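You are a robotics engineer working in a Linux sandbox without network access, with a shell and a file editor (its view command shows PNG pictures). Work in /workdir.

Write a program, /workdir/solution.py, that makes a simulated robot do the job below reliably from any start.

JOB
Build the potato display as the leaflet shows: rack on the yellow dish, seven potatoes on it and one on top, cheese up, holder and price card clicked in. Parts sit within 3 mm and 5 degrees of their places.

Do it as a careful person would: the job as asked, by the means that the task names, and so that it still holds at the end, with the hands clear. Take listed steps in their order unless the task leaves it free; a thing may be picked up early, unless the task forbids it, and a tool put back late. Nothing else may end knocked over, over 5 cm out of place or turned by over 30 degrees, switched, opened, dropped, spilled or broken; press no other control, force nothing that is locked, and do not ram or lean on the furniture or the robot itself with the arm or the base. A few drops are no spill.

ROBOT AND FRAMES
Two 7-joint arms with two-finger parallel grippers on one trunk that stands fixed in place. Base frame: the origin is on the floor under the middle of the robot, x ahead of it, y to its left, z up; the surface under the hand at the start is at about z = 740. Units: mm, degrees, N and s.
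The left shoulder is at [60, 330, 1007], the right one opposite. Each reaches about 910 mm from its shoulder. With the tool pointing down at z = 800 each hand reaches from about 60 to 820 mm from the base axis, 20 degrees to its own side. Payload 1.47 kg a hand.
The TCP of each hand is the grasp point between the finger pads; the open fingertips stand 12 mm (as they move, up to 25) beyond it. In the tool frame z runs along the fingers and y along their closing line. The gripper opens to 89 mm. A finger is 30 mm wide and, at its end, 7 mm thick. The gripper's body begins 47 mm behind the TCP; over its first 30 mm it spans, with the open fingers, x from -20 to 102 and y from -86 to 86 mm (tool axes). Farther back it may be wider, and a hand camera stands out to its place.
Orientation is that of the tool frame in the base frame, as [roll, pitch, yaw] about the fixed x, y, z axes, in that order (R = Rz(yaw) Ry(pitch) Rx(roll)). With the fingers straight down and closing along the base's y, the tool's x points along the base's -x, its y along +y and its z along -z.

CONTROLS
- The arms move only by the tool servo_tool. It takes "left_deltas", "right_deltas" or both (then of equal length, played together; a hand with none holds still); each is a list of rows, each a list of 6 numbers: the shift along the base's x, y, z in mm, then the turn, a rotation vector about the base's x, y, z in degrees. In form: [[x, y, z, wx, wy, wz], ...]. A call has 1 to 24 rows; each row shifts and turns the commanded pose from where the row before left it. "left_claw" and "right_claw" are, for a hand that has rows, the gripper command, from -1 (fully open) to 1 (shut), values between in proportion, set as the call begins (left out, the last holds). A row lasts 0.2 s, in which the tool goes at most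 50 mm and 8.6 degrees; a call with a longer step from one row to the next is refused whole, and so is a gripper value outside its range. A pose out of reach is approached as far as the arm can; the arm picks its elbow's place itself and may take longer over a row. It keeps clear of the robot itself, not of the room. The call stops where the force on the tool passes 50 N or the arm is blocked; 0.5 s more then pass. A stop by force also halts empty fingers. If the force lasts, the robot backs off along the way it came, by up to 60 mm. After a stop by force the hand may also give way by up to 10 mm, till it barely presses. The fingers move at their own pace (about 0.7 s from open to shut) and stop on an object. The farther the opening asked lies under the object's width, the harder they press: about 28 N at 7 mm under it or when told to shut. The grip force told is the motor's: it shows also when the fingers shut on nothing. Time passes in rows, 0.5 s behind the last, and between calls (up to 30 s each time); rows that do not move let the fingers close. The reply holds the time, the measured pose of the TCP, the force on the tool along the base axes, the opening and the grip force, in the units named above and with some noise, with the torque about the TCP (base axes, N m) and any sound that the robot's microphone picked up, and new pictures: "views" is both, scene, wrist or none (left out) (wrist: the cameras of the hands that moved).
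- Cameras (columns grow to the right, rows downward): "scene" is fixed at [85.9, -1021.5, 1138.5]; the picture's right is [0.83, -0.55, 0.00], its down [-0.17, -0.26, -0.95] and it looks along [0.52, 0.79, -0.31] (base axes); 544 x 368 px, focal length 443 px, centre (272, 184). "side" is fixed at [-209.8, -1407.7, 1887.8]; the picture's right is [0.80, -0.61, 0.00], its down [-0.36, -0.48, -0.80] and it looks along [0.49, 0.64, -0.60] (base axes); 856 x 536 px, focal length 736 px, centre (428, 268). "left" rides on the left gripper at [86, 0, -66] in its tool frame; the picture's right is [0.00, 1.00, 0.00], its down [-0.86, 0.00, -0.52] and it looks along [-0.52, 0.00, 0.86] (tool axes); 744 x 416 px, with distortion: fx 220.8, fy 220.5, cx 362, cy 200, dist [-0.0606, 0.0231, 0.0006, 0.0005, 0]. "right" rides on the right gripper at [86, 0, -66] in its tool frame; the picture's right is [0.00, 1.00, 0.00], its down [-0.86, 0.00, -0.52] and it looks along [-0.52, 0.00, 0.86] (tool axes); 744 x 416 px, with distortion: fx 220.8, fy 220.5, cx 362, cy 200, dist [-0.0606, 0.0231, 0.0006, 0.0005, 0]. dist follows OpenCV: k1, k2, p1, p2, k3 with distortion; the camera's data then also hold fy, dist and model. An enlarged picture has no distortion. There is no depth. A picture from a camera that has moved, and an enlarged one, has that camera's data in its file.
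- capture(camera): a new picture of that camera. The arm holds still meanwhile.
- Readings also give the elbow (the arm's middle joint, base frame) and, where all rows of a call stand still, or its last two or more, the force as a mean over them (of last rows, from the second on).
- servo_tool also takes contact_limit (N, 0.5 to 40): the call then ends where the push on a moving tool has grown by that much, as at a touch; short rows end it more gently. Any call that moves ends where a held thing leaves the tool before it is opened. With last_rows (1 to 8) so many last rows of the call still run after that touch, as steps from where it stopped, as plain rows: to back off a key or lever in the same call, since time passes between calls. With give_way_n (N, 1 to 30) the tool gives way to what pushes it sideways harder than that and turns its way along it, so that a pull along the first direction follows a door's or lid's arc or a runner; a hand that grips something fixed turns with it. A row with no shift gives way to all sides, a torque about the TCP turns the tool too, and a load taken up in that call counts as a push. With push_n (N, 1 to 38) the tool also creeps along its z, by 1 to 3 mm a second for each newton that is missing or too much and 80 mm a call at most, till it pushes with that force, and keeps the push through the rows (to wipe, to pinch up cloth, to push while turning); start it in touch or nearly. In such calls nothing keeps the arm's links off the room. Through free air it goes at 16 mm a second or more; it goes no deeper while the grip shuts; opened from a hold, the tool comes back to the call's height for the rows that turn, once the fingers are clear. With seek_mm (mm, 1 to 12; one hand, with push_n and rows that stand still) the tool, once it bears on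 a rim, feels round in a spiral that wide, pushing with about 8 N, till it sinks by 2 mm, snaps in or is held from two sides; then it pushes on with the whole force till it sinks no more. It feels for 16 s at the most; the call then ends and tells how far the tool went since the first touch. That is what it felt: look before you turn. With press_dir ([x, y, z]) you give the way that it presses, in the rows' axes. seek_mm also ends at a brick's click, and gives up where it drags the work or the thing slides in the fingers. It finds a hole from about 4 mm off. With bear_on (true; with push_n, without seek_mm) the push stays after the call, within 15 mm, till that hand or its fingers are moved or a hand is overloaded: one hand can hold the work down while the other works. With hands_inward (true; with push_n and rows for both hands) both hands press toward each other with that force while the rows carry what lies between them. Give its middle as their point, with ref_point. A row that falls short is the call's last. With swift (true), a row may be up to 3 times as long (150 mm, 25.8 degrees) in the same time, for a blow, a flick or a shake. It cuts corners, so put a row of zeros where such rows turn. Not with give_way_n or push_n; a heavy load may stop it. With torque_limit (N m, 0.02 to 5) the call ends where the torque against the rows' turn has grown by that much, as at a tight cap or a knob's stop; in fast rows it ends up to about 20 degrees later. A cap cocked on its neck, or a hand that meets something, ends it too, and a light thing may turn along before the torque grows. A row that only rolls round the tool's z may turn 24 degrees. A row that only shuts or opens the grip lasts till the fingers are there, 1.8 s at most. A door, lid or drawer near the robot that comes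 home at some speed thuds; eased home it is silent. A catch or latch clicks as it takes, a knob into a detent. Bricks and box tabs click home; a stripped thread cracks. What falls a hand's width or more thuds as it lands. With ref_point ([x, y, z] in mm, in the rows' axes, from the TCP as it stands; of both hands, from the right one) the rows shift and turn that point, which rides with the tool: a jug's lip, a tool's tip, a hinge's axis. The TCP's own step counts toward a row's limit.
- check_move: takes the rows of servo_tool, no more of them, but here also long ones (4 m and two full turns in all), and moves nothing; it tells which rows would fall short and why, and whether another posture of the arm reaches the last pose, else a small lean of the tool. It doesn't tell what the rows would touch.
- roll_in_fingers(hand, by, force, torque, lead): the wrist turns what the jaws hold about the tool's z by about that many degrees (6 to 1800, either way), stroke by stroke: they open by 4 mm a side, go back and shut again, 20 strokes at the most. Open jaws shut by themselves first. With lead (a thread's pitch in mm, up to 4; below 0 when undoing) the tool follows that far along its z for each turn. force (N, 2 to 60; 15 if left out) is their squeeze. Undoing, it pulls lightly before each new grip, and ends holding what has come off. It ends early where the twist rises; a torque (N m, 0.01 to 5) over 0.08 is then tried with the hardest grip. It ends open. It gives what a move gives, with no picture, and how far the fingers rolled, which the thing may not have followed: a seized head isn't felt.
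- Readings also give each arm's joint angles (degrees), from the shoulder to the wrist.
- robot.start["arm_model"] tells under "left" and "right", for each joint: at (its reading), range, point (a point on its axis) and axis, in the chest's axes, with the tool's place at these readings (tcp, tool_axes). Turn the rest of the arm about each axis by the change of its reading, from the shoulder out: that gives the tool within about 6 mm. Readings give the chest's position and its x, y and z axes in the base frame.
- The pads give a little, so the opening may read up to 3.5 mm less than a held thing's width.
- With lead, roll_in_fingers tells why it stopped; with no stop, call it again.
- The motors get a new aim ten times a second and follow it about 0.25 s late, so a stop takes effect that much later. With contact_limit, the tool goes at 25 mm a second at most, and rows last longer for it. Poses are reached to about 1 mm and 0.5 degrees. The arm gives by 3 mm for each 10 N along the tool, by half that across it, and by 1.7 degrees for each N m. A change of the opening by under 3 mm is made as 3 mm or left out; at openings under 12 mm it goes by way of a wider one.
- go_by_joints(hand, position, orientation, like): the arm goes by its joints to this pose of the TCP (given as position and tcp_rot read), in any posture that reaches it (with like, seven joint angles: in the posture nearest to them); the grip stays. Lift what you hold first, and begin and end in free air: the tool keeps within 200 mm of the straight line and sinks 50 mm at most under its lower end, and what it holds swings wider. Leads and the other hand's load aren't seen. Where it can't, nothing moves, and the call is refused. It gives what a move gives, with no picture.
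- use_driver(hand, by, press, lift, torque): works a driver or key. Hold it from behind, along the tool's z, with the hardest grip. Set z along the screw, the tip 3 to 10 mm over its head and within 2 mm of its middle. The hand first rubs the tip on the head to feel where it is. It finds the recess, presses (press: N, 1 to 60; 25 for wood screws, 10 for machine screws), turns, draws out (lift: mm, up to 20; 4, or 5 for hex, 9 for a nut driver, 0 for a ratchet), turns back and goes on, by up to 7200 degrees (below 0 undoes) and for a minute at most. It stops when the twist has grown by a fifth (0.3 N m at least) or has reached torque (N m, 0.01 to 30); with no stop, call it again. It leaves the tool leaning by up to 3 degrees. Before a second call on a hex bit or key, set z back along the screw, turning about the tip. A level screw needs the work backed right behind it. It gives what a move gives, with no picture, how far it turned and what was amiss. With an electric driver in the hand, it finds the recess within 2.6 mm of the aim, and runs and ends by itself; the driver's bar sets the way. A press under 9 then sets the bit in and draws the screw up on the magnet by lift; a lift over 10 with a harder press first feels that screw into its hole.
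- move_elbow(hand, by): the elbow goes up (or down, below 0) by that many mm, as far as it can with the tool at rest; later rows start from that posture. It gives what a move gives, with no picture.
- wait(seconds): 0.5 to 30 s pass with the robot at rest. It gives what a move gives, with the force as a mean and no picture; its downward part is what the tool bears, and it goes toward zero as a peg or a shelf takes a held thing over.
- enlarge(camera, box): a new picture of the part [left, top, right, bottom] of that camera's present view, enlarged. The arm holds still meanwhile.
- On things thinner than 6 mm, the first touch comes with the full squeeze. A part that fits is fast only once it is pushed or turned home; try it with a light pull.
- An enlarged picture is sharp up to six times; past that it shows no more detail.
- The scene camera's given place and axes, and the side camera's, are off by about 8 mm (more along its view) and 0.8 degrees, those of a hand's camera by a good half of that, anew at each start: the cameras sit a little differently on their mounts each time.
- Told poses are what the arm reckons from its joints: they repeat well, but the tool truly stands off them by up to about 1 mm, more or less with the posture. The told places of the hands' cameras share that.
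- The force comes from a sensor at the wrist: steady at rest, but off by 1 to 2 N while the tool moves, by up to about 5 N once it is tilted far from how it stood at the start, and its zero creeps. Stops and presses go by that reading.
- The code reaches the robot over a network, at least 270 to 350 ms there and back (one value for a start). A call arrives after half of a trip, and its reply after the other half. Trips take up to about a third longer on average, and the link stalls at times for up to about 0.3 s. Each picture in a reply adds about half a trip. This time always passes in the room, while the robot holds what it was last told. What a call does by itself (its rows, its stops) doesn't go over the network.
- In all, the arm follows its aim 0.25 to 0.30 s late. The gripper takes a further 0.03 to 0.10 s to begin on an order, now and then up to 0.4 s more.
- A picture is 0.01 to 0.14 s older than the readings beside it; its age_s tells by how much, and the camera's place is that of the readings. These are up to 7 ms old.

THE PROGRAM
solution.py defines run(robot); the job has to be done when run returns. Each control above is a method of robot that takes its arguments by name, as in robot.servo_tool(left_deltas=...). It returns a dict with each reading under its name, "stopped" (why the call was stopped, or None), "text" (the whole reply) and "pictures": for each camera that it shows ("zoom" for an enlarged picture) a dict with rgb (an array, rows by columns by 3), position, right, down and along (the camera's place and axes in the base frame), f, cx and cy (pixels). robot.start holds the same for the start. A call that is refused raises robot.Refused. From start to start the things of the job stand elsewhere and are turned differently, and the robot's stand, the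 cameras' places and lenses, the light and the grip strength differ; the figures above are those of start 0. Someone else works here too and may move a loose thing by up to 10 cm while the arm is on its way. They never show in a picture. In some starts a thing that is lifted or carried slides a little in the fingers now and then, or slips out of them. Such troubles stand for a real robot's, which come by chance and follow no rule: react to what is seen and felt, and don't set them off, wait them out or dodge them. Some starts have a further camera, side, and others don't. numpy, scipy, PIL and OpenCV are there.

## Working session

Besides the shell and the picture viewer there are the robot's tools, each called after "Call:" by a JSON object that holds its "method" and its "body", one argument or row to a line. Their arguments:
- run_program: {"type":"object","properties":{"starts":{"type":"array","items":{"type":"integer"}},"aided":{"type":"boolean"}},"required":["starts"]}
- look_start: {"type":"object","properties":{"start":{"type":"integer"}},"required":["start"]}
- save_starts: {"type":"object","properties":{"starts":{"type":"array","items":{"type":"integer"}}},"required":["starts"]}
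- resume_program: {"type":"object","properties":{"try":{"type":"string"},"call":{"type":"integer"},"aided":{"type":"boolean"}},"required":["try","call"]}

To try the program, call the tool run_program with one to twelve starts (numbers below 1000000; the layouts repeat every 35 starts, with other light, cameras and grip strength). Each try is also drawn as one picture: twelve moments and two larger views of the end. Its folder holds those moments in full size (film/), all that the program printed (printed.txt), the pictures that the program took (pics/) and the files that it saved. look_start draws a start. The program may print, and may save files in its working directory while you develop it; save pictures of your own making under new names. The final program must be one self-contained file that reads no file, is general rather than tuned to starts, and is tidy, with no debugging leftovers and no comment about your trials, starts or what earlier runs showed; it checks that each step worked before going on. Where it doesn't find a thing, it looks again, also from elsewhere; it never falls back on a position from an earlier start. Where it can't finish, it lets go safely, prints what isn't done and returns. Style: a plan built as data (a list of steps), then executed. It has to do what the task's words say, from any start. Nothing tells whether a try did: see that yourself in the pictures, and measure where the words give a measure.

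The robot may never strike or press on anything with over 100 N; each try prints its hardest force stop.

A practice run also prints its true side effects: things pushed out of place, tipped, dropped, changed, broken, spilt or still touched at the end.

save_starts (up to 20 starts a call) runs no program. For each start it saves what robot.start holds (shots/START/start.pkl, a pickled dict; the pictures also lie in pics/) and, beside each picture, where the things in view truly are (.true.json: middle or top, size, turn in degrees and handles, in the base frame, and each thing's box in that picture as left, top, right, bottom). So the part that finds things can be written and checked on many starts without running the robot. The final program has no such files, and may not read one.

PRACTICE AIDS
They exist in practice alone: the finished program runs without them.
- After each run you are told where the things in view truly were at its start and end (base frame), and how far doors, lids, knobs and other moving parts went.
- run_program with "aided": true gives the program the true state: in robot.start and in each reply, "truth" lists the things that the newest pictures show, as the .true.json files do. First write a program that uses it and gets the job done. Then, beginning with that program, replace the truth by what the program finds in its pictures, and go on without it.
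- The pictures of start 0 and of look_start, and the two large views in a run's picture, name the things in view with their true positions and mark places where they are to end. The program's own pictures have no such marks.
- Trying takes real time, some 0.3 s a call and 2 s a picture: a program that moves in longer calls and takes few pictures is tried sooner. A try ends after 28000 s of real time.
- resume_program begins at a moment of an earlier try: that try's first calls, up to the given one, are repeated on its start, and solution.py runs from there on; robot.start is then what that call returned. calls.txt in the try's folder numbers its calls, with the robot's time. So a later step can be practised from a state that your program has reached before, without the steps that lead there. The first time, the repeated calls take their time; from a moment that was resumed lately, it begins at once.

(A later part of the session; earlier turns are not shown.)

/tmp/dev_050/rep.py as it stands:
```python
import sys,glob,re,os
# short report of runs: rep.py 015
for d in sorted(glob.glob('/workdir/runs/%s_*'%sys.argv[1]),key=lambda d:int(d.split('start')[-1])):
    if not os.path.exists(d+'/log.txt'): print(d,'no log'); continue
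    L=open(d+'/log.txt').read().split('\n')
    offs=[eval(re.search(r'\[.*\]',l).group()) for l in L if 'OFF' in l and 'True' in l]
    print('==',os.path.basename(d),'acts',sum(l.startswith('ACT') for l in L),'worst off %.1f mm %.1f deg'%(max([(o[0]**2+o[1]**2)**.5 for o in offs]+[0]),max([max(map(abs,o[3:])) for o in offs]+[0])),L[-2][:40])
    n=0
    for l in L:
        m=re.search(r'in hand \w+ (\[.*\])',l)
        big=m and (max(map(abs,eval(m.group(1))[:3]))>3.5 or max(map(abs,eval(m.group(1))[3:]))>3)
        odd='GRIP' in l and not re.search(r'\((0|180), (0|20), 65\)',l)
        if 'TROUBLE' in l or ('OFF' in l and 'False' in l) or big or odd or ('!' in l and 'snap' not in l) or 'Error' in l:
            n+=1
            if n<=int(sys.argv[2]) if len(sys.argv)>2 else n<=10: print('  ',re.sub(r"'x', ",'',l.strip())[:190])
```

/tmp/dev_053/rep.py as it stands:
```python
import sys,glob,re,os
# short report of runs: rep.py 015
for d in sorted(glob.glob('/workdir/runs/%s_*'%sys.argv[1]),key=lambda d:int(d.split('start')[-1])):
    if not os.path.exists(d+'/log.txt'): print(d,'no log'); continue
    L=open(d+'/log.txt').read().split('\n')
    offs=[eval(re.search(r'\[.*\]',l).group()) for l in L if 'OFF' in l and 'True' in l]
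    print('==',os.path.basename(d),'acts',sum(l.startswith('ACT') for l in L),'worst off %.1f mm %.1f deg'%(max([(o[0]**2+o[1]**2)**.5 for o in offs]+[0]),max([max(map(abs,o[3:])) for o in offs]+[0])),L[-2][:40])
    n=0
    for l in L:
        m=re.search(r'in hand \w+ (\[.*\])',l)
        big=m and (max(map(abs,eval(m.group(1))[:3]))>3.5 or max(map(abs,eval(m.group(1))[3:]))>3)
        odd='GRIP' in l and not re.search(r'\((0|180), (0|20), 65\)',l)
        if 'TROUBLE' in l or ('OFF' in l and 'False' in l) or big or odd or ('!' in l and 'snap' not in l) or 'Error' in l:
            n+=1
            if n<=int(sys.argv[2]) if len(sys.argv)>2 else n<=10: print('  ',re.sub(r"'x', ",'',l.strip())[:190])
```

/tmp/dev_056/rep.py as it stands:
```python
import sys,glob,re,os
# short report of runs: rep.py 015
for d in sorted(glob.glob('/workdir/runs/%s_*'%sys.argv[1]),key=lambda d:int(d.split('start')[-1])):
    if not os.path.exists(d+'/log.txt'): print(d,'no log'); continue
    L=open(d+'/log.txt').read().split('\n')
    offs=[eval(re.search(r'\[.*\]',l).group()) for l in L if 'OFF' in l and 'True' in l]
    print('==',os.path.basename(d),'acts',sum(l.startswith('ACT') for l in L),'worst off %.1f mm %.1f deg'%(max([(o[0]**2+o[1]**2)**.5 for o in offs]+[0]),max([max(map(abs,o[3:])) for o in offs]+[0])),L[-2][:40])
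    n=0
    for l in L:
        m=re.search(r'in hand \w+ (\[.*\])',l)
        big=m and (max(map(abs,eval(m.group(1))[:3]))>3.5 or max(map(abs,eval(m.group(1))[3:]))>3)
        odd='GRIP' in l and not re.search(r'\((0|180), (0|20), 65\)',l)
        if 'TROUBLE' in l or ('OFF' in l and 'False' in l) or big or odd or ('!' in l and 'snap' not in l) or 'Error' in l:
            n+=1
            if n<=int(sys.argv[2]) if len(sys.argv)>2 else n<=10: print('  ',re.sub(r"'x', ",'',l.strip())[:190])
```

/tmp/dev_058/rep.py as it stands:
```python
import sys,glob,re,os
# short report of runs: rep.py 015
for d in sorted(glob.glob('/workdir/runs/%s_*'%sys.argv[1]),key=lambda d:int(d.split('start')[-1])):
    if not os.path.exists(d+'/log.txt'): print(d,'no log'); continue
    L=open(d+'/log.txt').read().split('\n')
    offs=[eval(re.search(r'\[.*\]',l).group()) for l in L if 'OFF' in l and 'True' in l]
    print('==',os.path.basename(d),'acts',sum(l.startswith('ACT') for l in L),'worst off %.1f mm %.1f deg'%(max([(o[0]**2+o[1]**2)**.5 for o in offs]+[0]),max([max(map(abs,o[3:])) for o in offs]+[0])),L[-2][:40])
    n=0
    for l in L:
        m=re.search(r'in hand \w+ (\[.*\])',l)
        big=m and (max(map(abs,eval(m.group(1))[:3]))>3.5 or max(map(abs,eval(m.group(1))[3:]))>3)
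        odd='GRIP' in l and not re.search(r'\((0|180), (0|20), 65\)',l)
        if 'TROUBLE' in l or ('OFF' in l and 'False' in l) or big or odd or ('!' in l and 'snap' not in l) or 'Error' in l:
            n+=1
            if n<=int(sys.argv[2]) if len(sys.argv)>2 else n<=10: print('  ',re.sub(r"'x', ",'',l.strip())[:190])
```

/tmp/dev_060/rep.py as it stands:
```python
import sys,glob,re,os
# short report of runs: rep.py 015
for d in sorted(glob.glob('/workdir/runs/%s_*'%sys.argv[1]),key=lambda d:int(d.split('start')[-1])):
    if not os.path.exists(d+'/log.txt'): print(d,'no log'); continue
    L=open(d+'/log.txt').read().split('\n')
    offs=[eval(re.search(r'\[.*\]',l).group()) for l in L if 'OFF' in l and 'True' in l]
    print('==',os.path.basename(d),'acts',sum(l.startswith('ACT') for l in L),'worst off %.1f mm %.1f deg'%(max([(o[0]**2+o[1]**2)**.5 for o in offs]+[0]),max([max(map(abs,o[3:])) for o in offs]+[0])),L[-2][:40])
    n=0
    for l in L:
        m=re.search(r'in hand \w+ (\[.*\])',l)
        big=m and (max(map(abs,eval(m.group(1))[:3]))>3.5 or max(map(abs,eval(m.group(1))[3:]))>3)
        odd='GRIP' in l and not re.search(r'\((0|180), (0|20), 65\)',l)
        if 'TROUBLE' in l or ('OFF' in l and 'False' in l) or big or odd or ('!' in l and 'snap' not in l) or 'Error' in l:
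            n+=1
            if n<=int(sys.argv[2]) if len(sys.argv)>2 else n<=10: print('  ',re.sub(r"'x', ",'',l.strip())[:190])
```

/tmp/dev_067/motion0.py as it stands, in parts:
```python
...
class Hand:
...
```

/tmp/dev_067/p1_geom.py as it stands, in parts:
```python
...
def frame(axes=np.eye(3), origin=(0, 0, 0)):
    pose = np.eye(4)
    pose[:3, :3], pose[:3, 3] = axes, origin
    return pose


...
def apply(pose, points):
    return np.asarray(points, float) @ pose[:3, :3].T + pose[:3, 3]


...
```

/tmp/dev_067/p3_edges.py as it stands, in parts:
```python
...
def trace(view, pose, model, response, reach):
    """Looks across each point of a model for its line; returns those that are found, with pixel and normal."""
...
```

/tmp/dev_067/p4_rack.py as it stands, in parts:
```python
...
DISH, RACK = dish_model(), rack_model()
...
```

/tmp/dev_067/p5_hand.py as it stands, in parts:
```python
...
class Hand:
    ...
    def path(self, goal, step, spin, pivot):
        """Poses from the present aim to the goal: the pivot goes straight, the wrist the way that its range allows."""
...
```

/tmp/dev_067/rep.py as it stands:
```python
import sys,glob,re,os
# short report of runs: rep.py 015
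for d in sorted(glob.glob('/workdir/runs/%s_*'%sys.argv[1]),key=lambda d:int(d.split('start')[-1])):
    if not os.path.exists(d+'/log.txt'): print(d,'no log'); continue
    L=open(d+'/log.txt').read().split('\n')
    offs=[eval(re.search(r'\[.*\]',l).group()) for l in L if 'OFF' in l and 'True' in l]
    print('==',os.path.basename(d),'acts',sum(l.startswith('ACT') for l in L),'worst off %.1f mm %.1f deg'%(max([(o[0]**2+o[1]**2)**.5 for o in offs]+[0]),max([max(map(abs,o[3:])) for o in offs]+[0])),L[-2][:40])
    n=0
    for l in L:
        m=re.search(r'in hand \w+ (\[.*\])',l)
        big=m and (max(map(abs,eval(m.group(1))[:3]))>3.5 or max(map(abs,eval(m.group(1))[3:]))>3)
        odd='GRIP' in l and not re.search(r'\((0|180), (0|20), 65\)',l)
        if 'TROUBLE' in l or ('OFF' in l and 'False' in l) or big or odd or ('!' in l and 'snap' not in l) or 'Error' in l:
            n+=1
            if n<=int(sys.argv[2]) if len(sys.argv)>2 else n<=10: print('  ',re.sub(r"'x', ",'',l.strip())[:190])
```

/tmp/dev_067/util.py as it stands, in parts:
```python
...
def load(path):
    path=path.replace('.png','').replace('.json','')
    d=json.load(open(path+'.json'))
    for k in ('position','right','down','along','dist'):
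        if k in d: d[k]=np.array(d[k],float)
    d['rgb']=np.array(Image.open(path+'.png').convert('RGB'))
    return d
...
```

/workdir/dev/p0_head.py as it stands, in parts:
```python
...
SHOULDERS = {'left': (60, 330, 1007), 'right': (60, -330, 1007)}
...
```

```bash
cd /workdir/dev; cat > /tmp/a1.py <<'E'
from lib import *
run='071_start7'
for n in range(126,144):
    f=glob.glob(f'../runs/{run}/{n}_*.json')[0]; p=json.load(open(f))
    print(os.path.basename(f), p['h_right']['tcp'], p['h_right']['rot'], [(t['name'][:6],t['centre'],t['yaw']) for t in p['truth'] or [] if 'holder' in t['name'] or 'rack' in t['name'] or 'dish' in t['name']])
E
./py /tmp/a1.py; awk '$1>=709 && $1<=800' ../runs/071_start7/trace.txt | cut -c1-190
```

```text
126_holdersits_rz.json [666.8, -146.3, 1018.5] [-180.0, -20.0, 0.2] [('square', [626.0, -149.0, 776.0], -88.0), ('potato', [627.0, -149.0, 820.0], -89.0), ('card h', [735.0, -146.0, 881.0], -88.0)]
127_findblock_rz.json [665.1, -295.6, 1027.9] [179.9, -30.1, 0.2] [('square', [626.0, -149.0, 776.0], -88.0), ('potato', [627.0, -149.0, 820.0], -89.0), ('card h', [735.0, -146.0, 881.0], -88.0)]
128_takecard_rw.json [786.1, -403.0, 852.8] [179.8, -54.8, 62.9] [('square', [626.0, -149.0, 776.0], -88.0), ('potato', [627.0, -149.0, 820.0], -89.0), ('card h', [735.0, -146.0, 881.0], -88.0)]
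129_findblock_rz.json [664.5, -296.4, 1028.3] [-179.9, -30.5, 0.1] [('square', [626.0, -149.0, 776.0], -88.0), ('potato', [627.0, -149.0, 820.0], -89.0), ('card h', [735.0, -146.0, 881.0], -88.0)]
130_findfallen_rw.json [551.3, -379.7, 1123.9] [179.9, -26.0, 0.2] [('square', [626.0, -149.0, 776.0], -88.0), ('potato', [627.0, -149.0, 820.0], -89.0), ('card h', [735.0, -146.0, 881.0], -88.0)]
131_findfallen_rz.json [708.9, -272.8, 989.2] [-179.8, -20.1, 0.0] [('square', [626.0, -149.0, 776.0], -88.0), ('potato', [627.0, -149.0, 820.0], -89.0), ('card h', [735.0, -146.0, 881.0], -88.0)]
132_setcard_rz.json [243.6, -634.2, 954.6] [-179.9, -0.3, 0.2] [('square', [626.0, -149.0, 776.0], -88.0), ('potato', [627.0, -149.0, 820.0], -89.0), ('card h', [735.0, -146.0, 881.0], -88.0)]
133_findfallen_rz.json [674.4, -335.4, 990.4] [-180.0, -19.8, 0.2] [('square', [626.0, -149.0, 776.0], -88.0), ('potato', [626.0, -149.0, 820.0], -89.0), ('card h', [734.0, -146.0, 881.0], -88.0)]
134_findfallen_rz.json [651.5, -371.6, 990.7] [180.0, -19.9, -0.2] [('square', [626.0, -149.0, 776.0], -88.0), ('potato', [631.0, -153.0, 820.0], -90.0), ('card h', [739.0, -152.0, 881.0], -89.0)]
135_findfallen_rz.json [660.7, -414.6, 993.2] [-180.0, -10.2, -0.3] [('square', [626.0, -149.0, 776.0], -88.0), ('potato', [631.0, -153.0, 820.0], -90.0), ('card h', [739.0, -152.0, 881.0], -89.0)]
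136_findfallen_rz.json [578.4, -446.5, 992.1] [-179.9, -9.9, -0.3] [('square', [626.0, -149.0, 776.0], -88.0), ('potato', [631.0, -153.0, 820.0], -90.0), ('card h', [739.0, -152.0, 881.0], -89.0)]
137_findfallen_rz.json [550.5, -477.7, 1007.2] [179.8, 0.0, 0.0] [('square', [626.0, -149.0, 776.0], -88.0), ('potato', [631.0, -153.0, 820.0], -90.0), ('card h', [739.0, -152.0, 881.0], -89.0)]
138_findfallen_rz.json [473.5, -508.8, 1007.2] [-179.9, -0.1, 0.1] [('square', [626.0, -149.0, 776.0], -88.0), ('potato', [631.0, -153.0, 820.0], -90.0), ('card h', [739.0, -152.0, 881.0], -89.0)]
139_findfallen_rz.json [393.7, -548.6, 1007.9] [179.9, 0.1, 0.0] [('square', [626.0, -149.0, 776.0], -88.0), ('potato', [631.0, -153.0, 820.0], -90.0), ('card h', [739.0, -152.0, 881.0], -89.0)]
140_findfallen_rz.json [322.5, -591.3, 1006.9] [179.8, 0.1, 0.0] [('square', [626.0, -149.0, 776.0], -88.0), ('potato', [631.0, -153.0, 820.0], -90.0), ('card h', [739.0, -152.0, 881.0], -89.0)]
141_findfallen_rz.json [249.2, -595.8, 1007.2] [-179.8, -0.3, 0.1] [('square', [626.0, -149.0, 776.0], -88.0), ('potato', [631.0, -153.0, 820.0], -90.0), ('card h', [739.0, -152.0, 881.0], -89.0)]
142_findfallen_rz.json [222.4, -593.5, 1004.0] [179.5, 0.1, -0.1] [('square', [626.0, -149.0, 776.0], -88.0), ('potato', [631.0, -153.0, 820.0], -90.0), ('card h', [739.0, -152.0, 881.0], -89.0)]
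143_findfallen_rz.json [223.0, -596.3, 1007.7] [-180.0, -0.3, -0.3] [('square', [626.0, -149.0, 776.0], -88.0), ('potato', [631.0, -153.0, 820.0], -90.0), ('card h', [739.0, -152.0, 881.0], -89.0)]
710 1064 findblock r 4 [665.5, -295.0, 1027.7] [179.9, -30.0, 0.2] F [0.3, 0.3, -0.1] w 88.4 [-37, 7, 42, 112, -12, 33, 12] None
711 1066 findblock r 1 [665.1, -295.6, 1027.9] [179.9, -30.1, 0.2] F [0.5, 0.4, -0.1] w 88.4 [-38, 7, 42, 113, -12, 33, 12] None
713 1069 takecard r 11 [786.0, -402.3, 989.5] [179.7, -54.8, 63.1] F [0.3, 1.1, -0.5] w 24.4 [-49, 64, 64, 59, -1, 62, -78] None
714 1071 takecard r 6 [785.6, -403.3, 852.9] [179.7, -54.8, 62.9] F [0.5, 0.3, -0.4] w 24.4 [-50, 74, 60, 65, -2, 52, -87] None
715 1073 takecard r 1 [786.1, -403.0, 852.8] [179.8, -54.8, 62.9] F [0.5, 0.3, -0.5] w 24.4 [-50, 74, 60, 65, -2, 52, -87] None
717 1074 takecard r 1 [786.1, -402.9, 843.6] [179.8, -54.8, 62.9] F [0.6, 0.7, -0.2] w 24.4 [-49, 75, 60, 65, -2, 52, -87] None
718 1075 takecard r 1 [786.0, -402.9, 843.5] [179.8, -54.8, 62.9] F [0.5, 0.6, -0.4] w 24.4 [-49, 75, 60, 65, -2, 52, -87] None
719 1076 takecard r 1 [786.0, -402.9, 843.5] [179.8, -54.8, 62.9] F [0.5, 0.6, -0.2] w 24.4 [-49, 75, 60, 65, -2, 52, -87] None
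720 1078 takecard r 1 [786.0, -402.9, 843.5] [179.8, -54.8, 62.9] F [0.5, 0.6, -0.2] w 24.4 [-49, 75, 60, 65, -2, 52, -87] None
721 1079 takecard r 1 [786.5, -403.6, 844.0] [-179.4, -55.3, 61.9] F [0.3, 0.7, -0.8] w 24.4 [-49, 75, 60, 65, -2, 52, -87] None
722 1080 takecard r 1 [786.3, -403.9, 844.1] [-179.4, -55.4, 61.8] F [0.2, 0.3, -0.4] w 24.4 [-50, 75, 60, 65, -2, 52, -87] None
723 1082 takecard r 6 [786.9, -402.8, 818.7] [-180.0, -54.8, 62.8] F [0.4, 0.7, -0.5] w 24.4 [-48, 77, 59, 63, -2, 51, -89] None
724 1084 takecard r 2 [786.8, -403.1, 819.1] [179.9, -54.8, 62.8] F [0.7, 0.4, -0.4] w 2.0 [-48, 77, 59, 63, -2, 51, -89] None
725 1086 setcard r 6 [787.2, -403.1, 864.1] [179.9, -54.8, 62.8] F [0.2, 0.4, -0.5] w 2.0 [-49, 73, 60, 64, -1, 53, -86] None
726 1088 setcard r 7 [786.6, -403.3, 1037.5] [-180.0, -54.8, 62.8] F [0.7, 0.1, -0.4] w 2.0 [-46, 62, 64, 52, 0, 68, -75] None
727 1090 setcard r 2 [749.9, -361.4, 1037.0] [179.7, -54.8, 72.6] F [0.5, 0.1, -0.6] w 2.0 [-50, 60, 67, 61, 1, 71, -80] None
728 1091 setcard r 2 [750.2, -361.3, 1037.1] [179.7, -54.8, 72.5] F [0.5, 0.3, -0.4] w 26.7 [-50, 60, 67, 61, 1, 71, -80] None
729 1093 setcard r 3 [750.5, -360.9, 1067.7] [179.7, -54.7, 72.6] F [0.4, 0.5, -0.6] w 26.7 [-47, 59, 67, 56, 1, 75, -78] None
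730 1094 setcard r 1 [750.5, -361.2, 1067.6] [179.7, -54.8, 72.5] F [0.3, 0.6, -0.5] w 0.0 [-47, 59, 67, 56, 1, 75, -78] None
731 1095 recover l 1 [399.7, 399.8, 1079.4] [-180.0, -10.1, -0.2] F [-0.2, -0.5, -0.3] w 88.7 [13, -36, -19, 132, -11, 74, -1] None
732 1096 recover l 1 [399.7, 399.8, 1079.4] [-180.0, -10.1, -0.2] F [-0.2, -0.5, -0.3] w 88.7 [13, -36, -19, 132, -11, 74, -1] None
733 1097 recover l 1 [399.7, 399.8, 1079.4] [-180.0, -10.1, -0.2] F [-0.1, -0.4, -0.3] w 88.7 [13, -36, -19, 132, -11, 74, -1] None
734 1099 recover l 2 [399.7, 399.8, 1079.4] [-180.0, -10.1, -0.2] F [-0.1, -0.4, -0.3] w 88.7 [13, -36, -19, 132, -11, 74, -1] None
735 1100 recover r 1 [750.5, -361.2, 1067.6] [179.7, -54.8, 72.5] F [0.3, 0.5, -0.5] w 0.0 [-47, 59, 67, 56, 1, 75, -78] None
736 1101 recover r 2 [750.4, -361.2, 1067.6] [179.7, -54.8, 72.5] F [0.3, 0.5, -0.5] w 20.0 [-47, 59, 67, 56, 1, 75, -78] None
737 1102 recover r 1 [750.5, -361.2, 1067.6] [179.7, -54.8, 72.5] F [0.3, 0.6, -0.6] w 20.0 [-47, 59, 67, 56, 1, 75, -78] None
738 1103 recover r 1 [750.4, -361.2, 1067.6] [179.7, -54.8, 72.5] F [0.3, 0.5, -0.6] w 20.0 [-47, 59, 67, 56, 1, 75, -78] None
739 1105 recover r 2 [750.5, -361.2, 1067.6] [179.7, -54.8, 72.5] F [0.3, 0.5, -0.7] w 88.4 [-47, 59, 67, 56, 1, 75, -78] None
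740 1109 findblock r 13 [664.4, -296.6, 1028.0] [-180.0, -30.4, 0.1] F [0.6, 0.3, -0.4] w 88.4 [-43, 7, 48, 113, -13, 32, 12] None
741 1110 findblock r 1 [664.5, -296.4, 1028.3] [-179.9, -30.5, 0.1] F [0.4, 0.2, -0.2] w 88.4 [-43, 7, 48, 113, -13, 32, 12] None
743 1113 findfallen r 5 [551.2, -379.8, 1124.3] [179.9, -26.1, 0.3] F [0.2, 0.0, -0.4] w 88.4 [-46, -20, 33, 117, 20, 56, -20] None
744 1114 findfallen r 1 [551.3, -379.7, 1123.9] [179.9, -26.0, 0.2] F [0.1, 0.2, -0.1] w 88.4 [-46, -20, 33, 117, 20, 56, -20] None
746 1117 findfallen r 6 [708.1, -273.6, 990.4] [-179.8, -20.1, 0.0] F [0.2, 0.4, -0.2] w 88.4 [-31, 26, 44, 93, -27, 50, 22] None
747 1119 findfallen r 1 [708.9, -272.8, 989.2] [-179.8, -20.1, 0.0] F [0.4, 0.3, -0.3] w 88.4 [-31, 27, 44, 93, -27, 50, 22] None
749 1124 setcard r 15 [243.3, -634.0, 989.6] [-179.8, -0.4, 0.2] F [0.6, 0.5, -0.2] w 88.4 [-70, -24, 9, 136, 4, 67, -63] None
750 1125 setcard r 2 [243.4, -634.2, 955.1] [-179.9, -0.3, 0.2] F [0.2, 0.5, 0.0] w 88.4 [-69, -22, 9, 140, 4, 61, -63] None
751 1126 setcard r 1 [243.6, -634.2, 954.6] [-179.9, -0.3, 0.2] F [0.1, 0.5, -0.1] w 88.4 [-71, -22, 11, 140, 5, 61, -64] None
753 1128 drag r 2 [243.5, -633.6, 989.7] [-179.9, -0.3, 0.2] F [0.1, 0.4, -0.4] w 88.4 [-71, -24, 10, 136, 5, 67, -64] None
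754 1134 drag r 17 [775.4, -262.8, 990.6] [179.7, -35.1, 65.8] F [0.5, 0.2, -0.4] w 20.0 [-24, 46, 36, 63, 8, 62, -70] None
755 1136 drag r 8 [777.1, -264.9, 800.5] [179.6, -35.1, 65.8] F [1.7, -1.1, 4.2] w 20.0 [-24, 58, 34, 74, 8, 42, -79] None
756 1138 drag r 12 [777.4, -266.0, 798.4] [179.8, -35.1, 65.7] F [0.9, 0.1, -0.1] w 20.0 [-24, 59, 34, 73, 8, 42, -79] stopped in row 4 (right hand): the force on the tool changed
757 1142 drag r 18 [735.7, -335.0, 770.8] [179.1, -35.7, 66.1] F [2.3, 3.1, 7.7] w 20.0 [-35, 56, 36, 85, 10, 38, -88] None
758 1144 drag r 2 [724.3, -353.3, 787.6] [179.8, -35.3, 65.6] F [0.6, 0.1, -0.9] w 20.0 [-38, 53, 36, 88, 10, 40, -88] None
759 1145 drag r 1 [725.6, -352.3, 787.1] [179.8, -35.3, 65.7] F [0.3, 0.4, -0.3] w 20.0 [-38, 53, 36, 87, 10, 40, -88] None
760 1146 drag r 1 [725.7, -352.5, 787.3] [179.8, -35.3, 65.6] F [0.3, 0.3, -0.2] w 20.0 [-38, 53, 36, 87, 10, 40, -88] None
761 1148 drag r 1 [727.9, -350.2, 795.1] [179.2, -35.2, 66.0] F [0.3, 0.2, -0.3] w 20.0 [-38, 52, 36, 87, 10, 40, -88] None
762 1151 drag r 13 [728.4, -351.5, 990.5] [179.2, -35.2, 66.0] F [0.4, 0.5, -0.6] w 20.3 [-39, 38, 40, 77, 12, 61, -79] None
763 1154 findfallen r 11 [674.5, -336.1, 990.7] [179.9, -19.8, 0.0] F [0.2, 0.0, -0.3] w 20.0 [-19, 14, 20, 103, -7, 44, 4] None
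764 1155 findfallen r 1 [674.4, -335.4, 990.4] [-180.0, -19.8, 0.2] F [0.3, 0.2, -0.3] w 20.0 [-19, 14, 20, 103, -7, 44, 4] None
766 1160 drag r 13 [717.2, -296.6, 990.3] [-179.9, 0.3, 78.0] F [0.0, 0.4, 0.1] w 20.0 [-11, 44, 27, 53, -19, 87, -67] None
767 1162 drag r 5 [761.8, -294.5, 819.7] [-179.8, 0.3, 78.0] F [0.1, 0.5, -0.4] w 20.0 [-8, 62, 23, 50, -22, 72, -67] None
768 1163 drag r 2 [762.0, -294.2, 792.5] [-179.9, 0.3, 77.9] F [0.3, 0.5, -0.4] w 20.0 [-8, 63, 23, 51, -22, 69, -66] None
769 1166 drag r 12 [762.6, -294.4, 768.8] [-179.9, 0.3, 78.0] F [0.0, 0.1, 0.2] w 20.3 [-8, 66, 25, 51, -25, 67, -66] stopped in row 11 (right hand): the force on the tool change
770 1172 drag r 23 [721.9, -367.1, 766.7] [-179.6, -0.6, -11.9] F [0.4, 3.6, 8.8] w 20.9 [-9, 52, 9, 75, -8, 54, 13] None
771 1173 drag r 2 [717.6, -370.2, 789.2] [179.9, 0.0, -12.1] F [0.2, 0.2, -0.4] w 20.3 [-10, 49, 9, 75, -8, 57, 13] None
772 1174 drag r 1 [717.8, -370.1, 789.2] [179.9, 0.0, -12.0] F [0.3, 0.2, -0.3] w 20.3 [-10, 49, 9, 75, -8, 57, 13] None
773 1175 drag r 1 [717.8, -370.1, 789.3] [179.9, 0.0, -12.0] F [0.3, 0.2, -0.4] w 20.3 [-10, 49, 9, 75, -8, 57, 13] None
774 1176 drag r 1 [720.9, -367.2, 796.6] [-179.8, -0.6, -12.0] F [0.2, 0.2, -0.1] w 20.0 [-9, 49, 9, 74, -8, 57, 13] None
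775 1180 drag r 13 [721.4, -366.9, 990.1] [-179.8, -0.6, -12.0] F [0.2, 0.5, -0.7] w 20.0 [-8, 42, 9, 53, -6, 84, 11] None
776 1181 findfallen r 4 [651.1, -371.4, 990.4] [180.0, -19.9, -0.1] F [0.2, 0.0, -0.3] w 20.3 [-16, 9, 12, 109, -1, 42, -4] None
777 1182 findfallen r 1 [651.5, -371.6, 990.7] [180.0, -19.9, -0.2] F [0.4, 0.2, -0.2] w 20.3 [-16, 9, 12, 109, -1, 42, -4] None
779 1187 drag r 9 [718.3, -326.7, 990.1] [180.0, -0.3, 44.9] F [0.2, 0.5, -0.6] w 20.0 [-8, 42, 16, 54, -11, 85, -40] None
780 1188 drag r 2 [738.9, -327.0, 940.4] [180.0, -0.3, 44.9] F [0.5, 0.9, 0.6] w 20.0 [-7, 48, 15, 52, -11, 81, -40] None
781 1190 drag r 6 [739.0, -326.6, 793.6] [180.0, -0.3, 44.9] F [0.5, 0.4, 0.2] w 20.3 [-10, 54, 16, 66, -15, 61, -38] None
782 1193 drag r 12 [738.7, -326.5, 767.2] [180.0, -0.2, 44.9] F [0.5, 0.5, 0.4] w 20.0 [-9, 56, 16, 66, -15, 59, -38] stopped in row 11 (right hand): the force on the tool change
783 1198 drag r 23 [678.1, -414.6, 766.8] [-179.3, 0.0, -44.6] F [2.1, 2.7, 7.4] w 20.3 [-6, 44, -2, 88, 3, 48, 35] None
784 1200 drag r 3 [674.0, -416.8, 790.5] [-179.8, 0.1, -44.6] F [0.3, 0.5, 0.1] w 20.0 [-6, 41, -2, 89, 2, 51, 35] None
785 1201 drag r 1 [673.9, -416.9, 790.0] [-179.8, 0.3, -44.6] F [0.2, 0.4, -0.3] w 20.0 [-6, 41, -2, 89, 2, 51, 35] None
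786 1202 drag r 1 [673.9, -416.9, 790.1] [-179.8, 0.3, -44.6] F [0.2, 0.4, -0.4] w 20.0 [-6, 41, -2, 89, 2, 51, 35] None
787 1204 drag r 1 [678.0, -414.8, 796.5] [-179.8, -0.2, -44.6] F [0.2, 0.3, -0.4] w 20.0 [-6, 40, -3, 88, 2, 51, 35] None
788 1207 drag r 13 [677.5, -414.8, 990.8] [-179.7, -0.2, -44.6] F [0.3, 0.5, -0.1] w 20.0 [-6, 31, -3, 71, 2, 78, 36] None
789 1210 findfallen r 7 [660.5, -414.6, 993.1] [179.9, -10.2, -0.2] F [0.4, 0.0, -0.6] w 20.0 [-11, 18, 3, 92, 0, 60, -8] None
790 1210 findfallen r 1 [660.7, -414.6, 993.2] [-180.0, -10.2, -0.3] F [0.5, 0.5, -0.4] w 20.0 [-11, 18, 3, 92, 0, 60, -8] None
792 1214 drag r 7 [702.5, -397.0, 991.8] [179.8, -0.1, 38.7] F [0.1, 0.4, -0.1] w 20.3 [-11, 38, 8, 61, -5, 82, -42] None
793 1217 drag r 8 [703.1, -397.6, 795.4] [179.8, -0.1, 38.6] F [0.5, 0.6, 0.2] w 20.0 [-11, 46, 7, 80, -6, 55, -41] None
794 1220 drag r 12 [702.8, -397.1, 767.3] [179.8, -0.1, 38.7] F [0.4, 0.6, 0.4] w 20.0 [-11, 48, 7, 80, -6, 52, -41] stopped in row 12 (right hand): the force on the tool change
795 1226 drag r 23 [608.0, -445.0, 767.0] [-179.5, -0.4, -50.6] F [3.0, 1.8, 8.1] w 20.9 [-1, 33, -12, 107, 10, 40, 32] None
796 1227 drag r 2 [603.4, -445.5, 789.8] [179.9, -0.1, -50.7] F [0.2, 0.3, -0.4] w 20.0 [-1, 30, -12, 108, 9, 43, 33] None
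797 1228 drag r 1 [603.4, -445.8, 791.0] [179.9, -0.1, -50.6] F [0.1, 0.5, -0.2] w 20.0 [-1, 30, -12, 108, 9, 43, 33] None
798 1229 drag r 1 [603.4, -445.8, 790.9] [179.9, -0.1, -50.6] F [0.1, 0.5, -0.3] w 20.0 [-1, 30, -12, 108, 9, 43, 33] None
799 1230 drag r 1 [607.5, -444.7, 796.3] [-179.3, -0.4, -50.6] F [-0.2, 0.5, -0.3] w 20.0 [-1, 30, -12, 107, 9, 43, 32] None
800 1234 drag r 13 [607.4, -444.8, 988.9] [-179.3, -0.4, -50.6] F [0.1, 0.6, -0.3] w 20.0 [0, 16, -14, 93, 5, 70, 36] None
```

```bash
cd /workdir/dev; cat p7_plan.py p5_moves.py; grep -n "^DISH\b\|^DISH =\|^RACK =\|^RACK_REAR\|^def placed\|^def ring\|^def beyond_rim" -A7 p4_rack.py p1_geom.py | head -90
```

```text
# ---------------------------------------------------------------- the plan

Step = collections.namedtuple('Step', 'name check action details tidying', defaults=((), False))

LOWER_PLACES = [name for name in PLACES if name != 'top']
PLAN = [
    Step('potatoes found', Job.tray_known, Job.look_for_tray),
    *(Step(f'{name} camera calibrated', Job.camera_known, Job.calibrate, (name,)) for name in ('left', 'right')),
    Step('dish within reach', Job.dish_in_reach, Job.draw_dish),
    Step('rack on the dish', Job.rack_sits, Job.set_rack),
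    Step('block within reach', Job.block_in_reach, Job.draw_block),
    *(Step(f'{name} potato on the rack', Job.potato_sits, Job.set_potato, (name,)) for name in LOWER_PLACES),
    *(Step(f'{name} potato still in place', Job.potato_sits, Job.set_potato, (name,)) for name in LOWER_PLACES[:-1]),
    Step('potato on top', Job.potato_sits, Job.set_potato, ('top',)),
    Step('block still within reach', Job.block_in_reach, Job.draw_block),
    Step('holder clicked in', Job.holder_sits, Job.set_holder),
    Step('price card clicked in', Job.card_sits, Job.set_card),
    Step('sign upright', Job.sign_upright, Job.straighten_sign),
    Step('block back in its place', Job.block_back, Job.return_block, tidying=True),
    Step('dish back in its place', Job.dish_back, Job.return_dish, tidying=True),
    Step('hands clear', Job.hands_clear, Job.clear_hands, tidying=True),
]


def carry_out(job, step, troubles):
    """Acts and checks until a step has worked or its attempts are spent."""
    for attempt in range(ATTEMPTS + 1):
        job.attempt = max(0, attempt - 1)
        try:
            if step.check(job, *step.details):
                return True
            if attempt < ATTEMPTS:
                step.action(job, *step.details)
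        except troubles as trouble:
            print(f'{step.name}: {trouble}')
            with contextlib.suppress(*troubles):
                job.recover()
    with contextlib.suppress(*troubles):
        job.recover(for_good=True)
    return False


def run(robot):
    job, troubles, undone = Job(robot), (Trouble, robot.Refused, ValueError, cv2.error), []
    for step in PLAN:
        if (undone and not step.tidying) or not carry_out(job, step, troubles):
            undone.append(step.name)
    print('Not done: ' + '; '.join(undone) if undone else 'The potato display is built.')


# ---------------------------------------------------------------- grips and ways of sliding things

RACK_SEAT, HOLDER_SEAT, CARD_SEAT = level(0, 0, 4), level(0, 107.5, 0), level(0, 0, 119)
BLOCK_ENDS = [(x, y, 0) for x in (-115, 115) for y in (-22, 22)]
ROUND_BLOCK = [(x, y, TABLE_Z - BLOCK_Z) for x in (-180, 180) for y in (-87, 87)]
BLOCK_AND_HAND = outline(loop([(-115, 22, 0), (115, 22, 0), (115, -22, 0),
                               (86, -80, 0), (-86, -80, 0), (-115, -22, 0)]), 25)
BLOCK_GYRATION = 68
DRAW_GRIPS = [(30, 0), (45, 0), (60, 0), (60, 14), (60, -14)]
SQUARELY, ASLANT = np.linspace(-0.3, 0.3, 7), (0.5, 0.75, 1, 1.4, 2, 3, -0.5, -1)
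Grip = collections.namedtuple('Grip', 'hand spin tilt width')
PARKING = {'left': tool((400, 400, 1080), 0, 10), 'right': tool((440, -420, 1080), 0, 10)}


def tab_grip(rack, tab, side):
    return rack @ tool((tab * RACK_HALF, 0, 30), side * 90)


def stands(potato):
    return tilt_of(potato) < 30


def stance(potato):
    """A level pose at a potato's grip point; x runs along the potato or, if it has fallen, the way its cheese looks."""
    heading = yaw_of(potato) if stands(potato) else np.degrees(np.arctan2(potato[1, 2], potato[0, 2]))
    return level(*apply(potato, POTATO_GRIP), heading)


def potato_grips(potato, left, right):
    """Ways to take a potato, the best first: hand, turn from the potato's stance, tilt and opening."""
    if stands(potato):
        ways = [(hand, spins, tilt, width) for spins, width in (((0, 180), 65), ((90, 270), 82), ((45, 135, 225, 315), 80))
                for hand, tilt in ((right, 0), (left, 0), (left, 20), (right, 20), (left, 35))]
    else:
        holds = [(0, -10), (0, 10), (180, 0), (180, 25)] if tilt_of(potato) < 120 else [(0, -20)]
        ways = [(hand, (spin,), tilt, 86) for spin, tilt in holds for hand in (right, left)]
    for hand, spins, tilt, width in ways:
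        for spin in sorted(spins, key=lambda spin: hand.wrist_turn(stance(potato) @ tool((0, 0, 0), spin))):
            yield Grip(hand, spin, tilt, width)


def clear_of(potatoes, points):
    """Whether all points lie a little outside the outlines of those potatoes that reach up to them."""
    return all(norm(apply(inv(stance(potato)), points)[:, :2] / POTATO_HALF, axis=1).min() > 1.12
               for potato in potatoes if potato[2, 3] > points[:, 2].min() - 20)


def stem_grip(holder, tilt=30, skew=0):
    return upright(holder) @ level(0, 0, 0, skew) @ tool((0, -8, 86), 90, tilt)


def backed_off(pose, back, up):
    """A tool pose moved away from what it faces, and raised."""
    return shifted(pose, *turn('z', facing_of(pose)) @ (-back, 0, up))


def past_bar(grip, skew):
    """From a grip on the stem, the pose at which the fingers pass the bar on their way up or down."""
    return backed_off(grip, 31 + 0.7 * abs(skew), 13)


def card_grip(card, tilt):
    return card @ tool((0, 0, 73), 180, tilt)


def arc(start, end, stride):
    """Level poses after the start up to the end, every step like the one before, as a pushed thing goes."""
    gap = inv(start) @ end
    count = int(np.ceil(max(1, norm(gap[:2, 3]) / stride, abs(yaw_of(gap)) / 4)))
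    spin = yaw_of(gap) / count
    shift = np.linalg.solve(sum(turn('z', spin * k) for k in range(count)), (*gap[:2, 3], 0))
    return [start @ np.linalg.matrix_power(level(*shift, spin), k + 1) for k in range(count)]


def plan_draw(block, in_reach, room_at, slips):
    """Where to draw the block to, on a short arc along which there is much room; a slip is a lengthwise share."""
    plans = []
    for slip, spin in itertools.product(slips, np.linspace(-3.5, 3.5, 15)):
        pose, room = block, 45
        for count in range(45):
            if in_reach(pose):
                plans.append((10 * count + 200 * abs(slip) + abs(spin) * count - 8 * room, pose))
                break
            pose = pose @ level(10 * slip, -10, 0, spin)
            room = min(room, room_at(pose))
            if room < 0:
                break
    return min(plans, key=lambda plan: plan[0])[1] if plans else None


def plan_shove(hand, thing, home, fingertips, tilts):
    """Tool poses that push a thing away from the robot to its home, leaning no more than the arm's reach asks."""
    poses = [thing @ level(0, -14, 0), thing] + arc(thing, home, 6)
    first, last = (min(tilts, key=lambda tilt: max(REACH - 15, hand.stretch(pose @ tool(fingertips, 90, tilt))))
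                   for pose in (poses[0], home))
    leans = np.linspace(first, max(first, last), len(poses))
    return [pose @ tool(fingertips, 90, tilt) for pose, tilt in zip(poses, leans)]


def shove_on_block(hand, block, home):
    return plan_shove(hand, block, home, (0, -40, -6), (10, 20, 30, 40, 50))


def drag_spots(block, home):
    """Spots along the block's top; first those that, dragged to their homes, leave the block turned most nearly right."""
    def turn_left(spot):
        way = apply(inv(block) @ home, spot)[1]
        return abs(yaw_of(inv(block) @ home) - np.degrees(spot[0] * way / (spot[0] ** 2 + BLOCK_GYRATION ** 2)))

    return sorted([(x, 0, 0) for x in range(-100, 101, 5)], key=turn_left)


def ring(centre, radius):
    return [centre + radius * turn('z', angle)[:, 0] for angle in range(0, 360, 30)]


def plan_route(start, goal, corners, room_at):
    """The first stop on a short way to a goal that keeps out of tight places, by way of some corners if need be."""
    def toll(a, b):
        return norm(b - a) * np.mean(1 + (np.minimum(room_at(line(a, b, 25)), 0) / 8) ** 2)

    routes = [[start, *first, *stops, goal] for first in [()] + [(point,) for point in ring(start, 80)]
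              for count in range(3) for stops in itertools.permutations(corners, count)]
    route = min(routes, key=lambda route: sum(map(toll, route, route[1:])) + 10 * len(route))
    return next((stop for stop in route[1:] if norm(stop - start) > 25), goal)


def fingertips_on(point, facing, tilt):
    """The tool pose at which nearly shut fingers touch a level face at a point."""
    return tool(point, facing, tilt) @ level(15 * np.sign(tilt), 0, -25)


def neck_grip(lying):
    """The grip on a lying holder's stem, just under the bar, from which it can be set in."""
    return upright(lying, TABLE_Z) @ fingertips_on((0, -18, 0), 90, -30)


def lying_grips(lying):
    """Grips on a lying holder's bar or stem that serve to carry it elsewhere, the more upright first."""
    holds = [((x, 0, 0), facing) for x in (-30, 30) for facing in (0, 180)]
    holds += [((0, y, 0), facing) for y in (-30, -55) for facing in (90, -90)]
    return [fingertips_on((*apply(lying, point)[:2], TABLE_Z), yaw_of(lying) + facing, tilt)
            for tilt in (0, 20, 35, 50) for point, facing in holds]
p4_rack.py:19:DISH, RACK = dish_model(), rack_model()
p4_rack.py:20:RACK_REAR = RACK[(RACK[:, 1] > 75) & (np.abs(RACK[:, 0]) > 28)]
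p4_rack.py-21-
p4_rack.py-22-
p4_rack.py:23:def beyond_rim(dish, points):
p4_rack.py-24-    """About how far outside the dish's rim each point lies."""
p4_rack.py-25-    local = np.abs(apply(inv(dish), points)[..., :2])
p4_rack.py-26-    return (local ** SQUARENESS).sum(-1) ** (1 / SQUARENESS) - DISH_HALF
p4_rack.py-27-
p4_rack.py-28-
p4_rack.py-29-def spot_dish(view):
p4_rack.py-30-    """Rough poses of large white things in a wide picture, likeliest first."""
--
p1_geom.py:34:def placed(pose, balls):
p1_geom.py-35-    """Balls (rows of x, y, z and radius) that are given in a pose's axes, in the base frame."""
p1_geom.py-36-    balls = np.array(balls, float)
p1_geom.py-37-    return np.c_[apply(pose, balls[:, :3]), balls[:, 3]]
p1_geom.py-38-
p1_geom.py-39-
p1_geom.py-40-def wrap(angle, period=360):
p1_geom.py-41-    return (angle + period / 2) % period - period / 2
```

```bash
cd /workdir/runs; for d in 071_*; do echo $d $(grep -c "ACT sign upright" $d/log.txt) $(grep "OFF signupright" $d/log.txt | cut -c20- | tr '\n' ' '); done; cd ../dev; ./py rep.py 071 | cut -c1-260 | head -60
```

```text
071_start2 0 [-0.1, -0.4, -0.0, 0.2, -0.1, 0.3] True
071_start21 0 [0.5, -0.1, -0.0, 0.0, 0.3, 0.1] True
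071_start23 0 [0.8, 0.3, -0.0, -0.1, 0.4, 0.7] True
071_start26 0 [0.4, -0.3, -0.0, 0.2, 0.2, -0.0] True
071_start27 0 [0.4, 0.2, -0.0, -0.1, 0.2, 0.0] True
071_start29 0 [-0.2, 0.2, -0.0, -0.1, -0.1, 0.1] True
071_start3 0 [-0.3, -0.0, -0.0, 0.0, -0.1, 0.2] True
071_start61 0 [-0.4, 0.9, -0.0, -0.4, -0.2, 0.2] True
071_start7 0
071_start9 0 [-0.4, -0.4, -0.0, 0.2, -0.2, 0.0] True
== 071_start2 acts 20 worst off 1.3 mm 0.5 deg real 784 s
   in hand potato [1.4, -0.1, -1.1, -2.3, 1.5, -3.4]
   ! #632 setcard 956s r [717.6, -486.7, 1024.0] [1.5, 0.1, 1.6] 26.8 [-43, 46, 24, 59, 38, 82, -98] heard: thud
   TROUBLE #634 ['setcard'] the right hand was stopped
   in hand card [-5.6, 0.0, -1.7, 0.0, 4.2, -0.0]
== 071_start3 acts 19 worst off 1.0 mm 0.5 deg real 738 s
   OFF racksits [-0.6, 1.1, 0.2, -0.1, -0.3, -0.5] False
   TROUBLE #698 ['setcard'] the right hand was stopped
== 071_start7 acts 23 worst off 1.5 mm 0.5 deg real 1643 s
   OFF racksits [-1.2, -0.3, 0.3, -0.2, -0.1, 0.2] False
   ! #728 setcard 1091s r [750.2, -361.3, 1037.1] [0.5, 0.3, -0.4] 26.7 [-50, 60, 67, 61, 1, 71, -80] heard: thud
   TROUBLE #730 ['setcard'] the right hand was stopped
   in hand card [-1.0, 0.0, -3.9, -0.0, 0.3, 0.0]
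   ! #926 clickin 1480s r [733.8, -146.2, 1027.9] [0.2, 1.0, -0.2] 2.0 [10, 50, -20, 46, 59, 91, -98] stopped in row 19 (right hand): the force on the tool changed by as much as was asked; the 
   ! #937 clickin 1496s r [734.1, -145.6, 1027.8] [0.1, 0.8, -0.1] 2.0 [9, 50, -19, 46, 59, 91, -97] stopped in row 20 (right hand): the force on the tool changed by as much as was asked; the c
   ! #938 clickin 1514s r [733.3, -145.3, 1027.4] [-0.1, 1.2, 7.9] 2.0 [8, 49, -17, 48, 57, 90, -98] the right tool went since the first touch: [-0.3, 0.7, -0.5]
   ! #970 clickin 1553s r [734.6, -148.1, 1027.4] [0.3, 0.9, -0.1] 2.0 [7, 49, -15, 46, 56, 90, -98] stopped in row 20 (right hand): the force on the tool changed by as much as was asked; the c
   ! #971 clickin 1570s r [734.7, -147.4, 1027.3] [-0.1, 0.9, 7.2] 2.0 [7, 48, -13, 48, 55, 88, -98] the right tool went since the first touch: [0.0, 0.8, -0.5]
   ! #1003 clickin 1610s r [734.0, -148.6, 1027.0] [0.1, 0.7, 0.3] 2.0 [6, 49, -12, 47, 54, 89, -97] stopped in row 19 (right hand): the force on the tool changed by as much as was asked; the c
== 071_start9 acts 19 worst off 1.1 mm 0.6 deg real 745 s
   OFF racksits [-0.5, -1.0, 0.4, -0.2, -0.2, 0.1] False
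   TROUBLE #740 ['setcard'] the right hand was stopped
== 071_start21 acts 18 worst off 0.8 mm 0.5 deg real 704 s
   TROUBLE #607 ['setcard'] the right hand was stopped
== 071_start23 acts 21 worst off 1.1 mm 0.8 deg real 976 s
   TROUBLE #81 ['setrack'] the rack is not where it was
   ! #167 setpotato 257s r [487.5, 117.4, 887.2] [0.0, -0.1, -0.7] 38.8 [19, 39, 38, 84, -25, 66, 64] stopped in row 5 (right hand): the held thing left the tool; the commanded pose is now the 
   TROUBLE #167 ['setpotato'] the right hand was stopped
   ! #408 setpotato 602s r [376.2, 137.6, 869.7] [0.7, 0.8, -0.3] 38.8 [23, 29, 39, 102, -21, 57, 69] stopped in row 5 (right hand): the held thing left the tool; the commanded pose is now the 
   TROUBLE #408 ['setpotato'] the right hand was stopped
   GRIP (491.6 107.5 781.8 yaw 170.5 tilt 38.3) left (0, -10, 86)
   in hand holder [-0.1, 1.4, -4.0, 0.8, -0.3, -0.3]
   ! #843 setcard 1219s r [715.8, -355.1, 1005.8] [0.9, 0.2, -0.2] 26.8 [-32, 39, 19, 72, 44, 77, -104] heard: thud
   TROUBLE #845 ['setcard'] the right hand was stopped
== 071_start26 acts 23 worst off 1.1 mm 1.3 deg real 879 s
   OFF racksits [1.0, -0.7, 0.1, -0.3, -0.4, -0.2] False
   in hand potato [1.2, 0.7, -1.4, -3.4, 1.5, -4.4]
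   OFF potatosits [-1.5, 0.6, 0.1, -0.4, -0.2, -0.1] False
   GRIP (519.7 -40.2 855.7 yaw -80.4 tilt 0.5) right (90, 0, 82)
   TROUBLE #840 ['setcard'] the right hand was stopped
== 071_start27 acts 19 worst off 0.7 mm 0.6 deg real 885 s
   ! #673 setcard 975s r [664.9, -425.4, 965.0] [0.0, 0.0, 0.2] 26.9 [-9, 38, -14, 66, 31, 89, -120] heard: thud
   TROUBLE #675 ['setcard'] the right hand was stopped
== 071_start29 acts 21 worst off 1.0 mm 0.7 deg real 763 s
   TROUBLE #726 ['setcard'] the right hand was stopped
== 071_start61 acts 23 worst off 1.6 mm 0.6 deg real 808 s
   TROUBLE #273 ['setpotato', 'fetchpotato', 'takepotato'] the potato is not where it was
   ! #560 setpotato 832s r [497.8, 181.1, 865.3] [0.8, 0.3, -0.2] 38.7 [32, 51, 31, 64, -25, 72, 61] stopped in row 4 (right hand): the held thing left the tool; the commanded pose is now the m
   TROUBLE #560 ['setpotato'] the right hand was stopped
   TROUBLE #773 ['setcard'] the right hand was stopped
```

```bash
cd /workdir/dev; sed -n 1,20p p4_rack.py; cat > /tmp/a2.py <<'E'
from lib import *
import re
class H:
    shoulder=np.array(SHOULDERS['right'],float)
    clearance=Hand.clearance
h=H()
# rim clearance in all drag calls of recorded runs, with any rack shift seen
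for d in sorted(glob.glob('../runs/0[5-7][0-9]_start*')):
    if not os.path.exists(d+'/trace.txt'): continue
    L=[l for l in open(d+'/trace.txt') if re.match(r'\d+ \d+ (drag|takelyingholder|returnblock) r',l)]
    if not L: continue
    fs=sorted(glob.glob(d+'/[0-9][0-9][0-9]_*.json'))
    js=[json.load(open(f)) for f in fs[-12:]]
    dish=[np.array(j['job']['dish']) for j in js if 'dish' in j.get('job',{})]
    if not dish: continue
    rim=np.c_[apply(dish[0],DISH[::4,:3]),np.zeros(len(DISH[::4]))]
    best={}
    for l in L:
        a=re.findall(r'\[([^\]]*)\]',l); P=frame(Rotation.from_euler('xyz',eval(a[1]),degrees=True).as_matrix(),eval(a[0]))
        k=l.split()[2]; c=h.clearance(P,rim)
        if k not in best or c<best[k][0]: best[k]=(round(c),l.split()[0])
    if min(v[0] for v in best.values())<10: print(d[8:],best)
E
./py /tmp/a2.py
```

```text
# ---------------------------------------------------------------- seeing the dish and the rack

def dish_model():
    angle = np.radians(np.arange(0, 360, 3.0))
    radius = DISH_HALF / (np.abs(np.cos(angle)) ** SQUARENESS + np.abs(np.sin(angle)) ** SQUARENESS) ** (1 / SQUARENESS)
    return outline(loop(np.c_[radius * np.cos(angle), radius * np.sin(angle), 0 * angle]), 50)


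def rack_model():
    """The middle of each piece of wire between two crossings, the frame's straight parts included."""
    wires, cells = (np.arange(20) - 9.5) * PITCH, (np.arange(19) - 9) * PITCH
    pieces = [(a, b) for a in wires for b in cells if abs(a) + abs(b) < 18 * PITCH]
    return np.array([(a, b, 0.8 * (abs(a) < 110), 0, 1, 0) for a, b in pieces]
                    + [(b, a, -0.8 * (abs(a) < 110), 1, 0, 0) for a, b in pieces])


DISH, RACK = dish_model(), rack_model()
RACK_REAR = RACK[(RACK[:, 1] > 75) & (np.abs(RACK[:, 0]) > 28)]
055_start147 {'returnblock': (9, '767')}
057_start247 {'returnblock': (5, '728')}
058_start265 {'returnblock': (8, '752')}
063_start34 {'drag': (9, '705')}
064_start34 {'drag': (8, '722')}
064_start69 {'drag': (9, '817')}
069_start313 {'drag': (-15, '67'), 'returnblock': (99, '231')}
071_start23 {'drag': (-7, '871'), 'returnblock': (81, '1068')}
071_start7 {'drag': (-15, '782'), 'returnblock': (16, '1476')}
```

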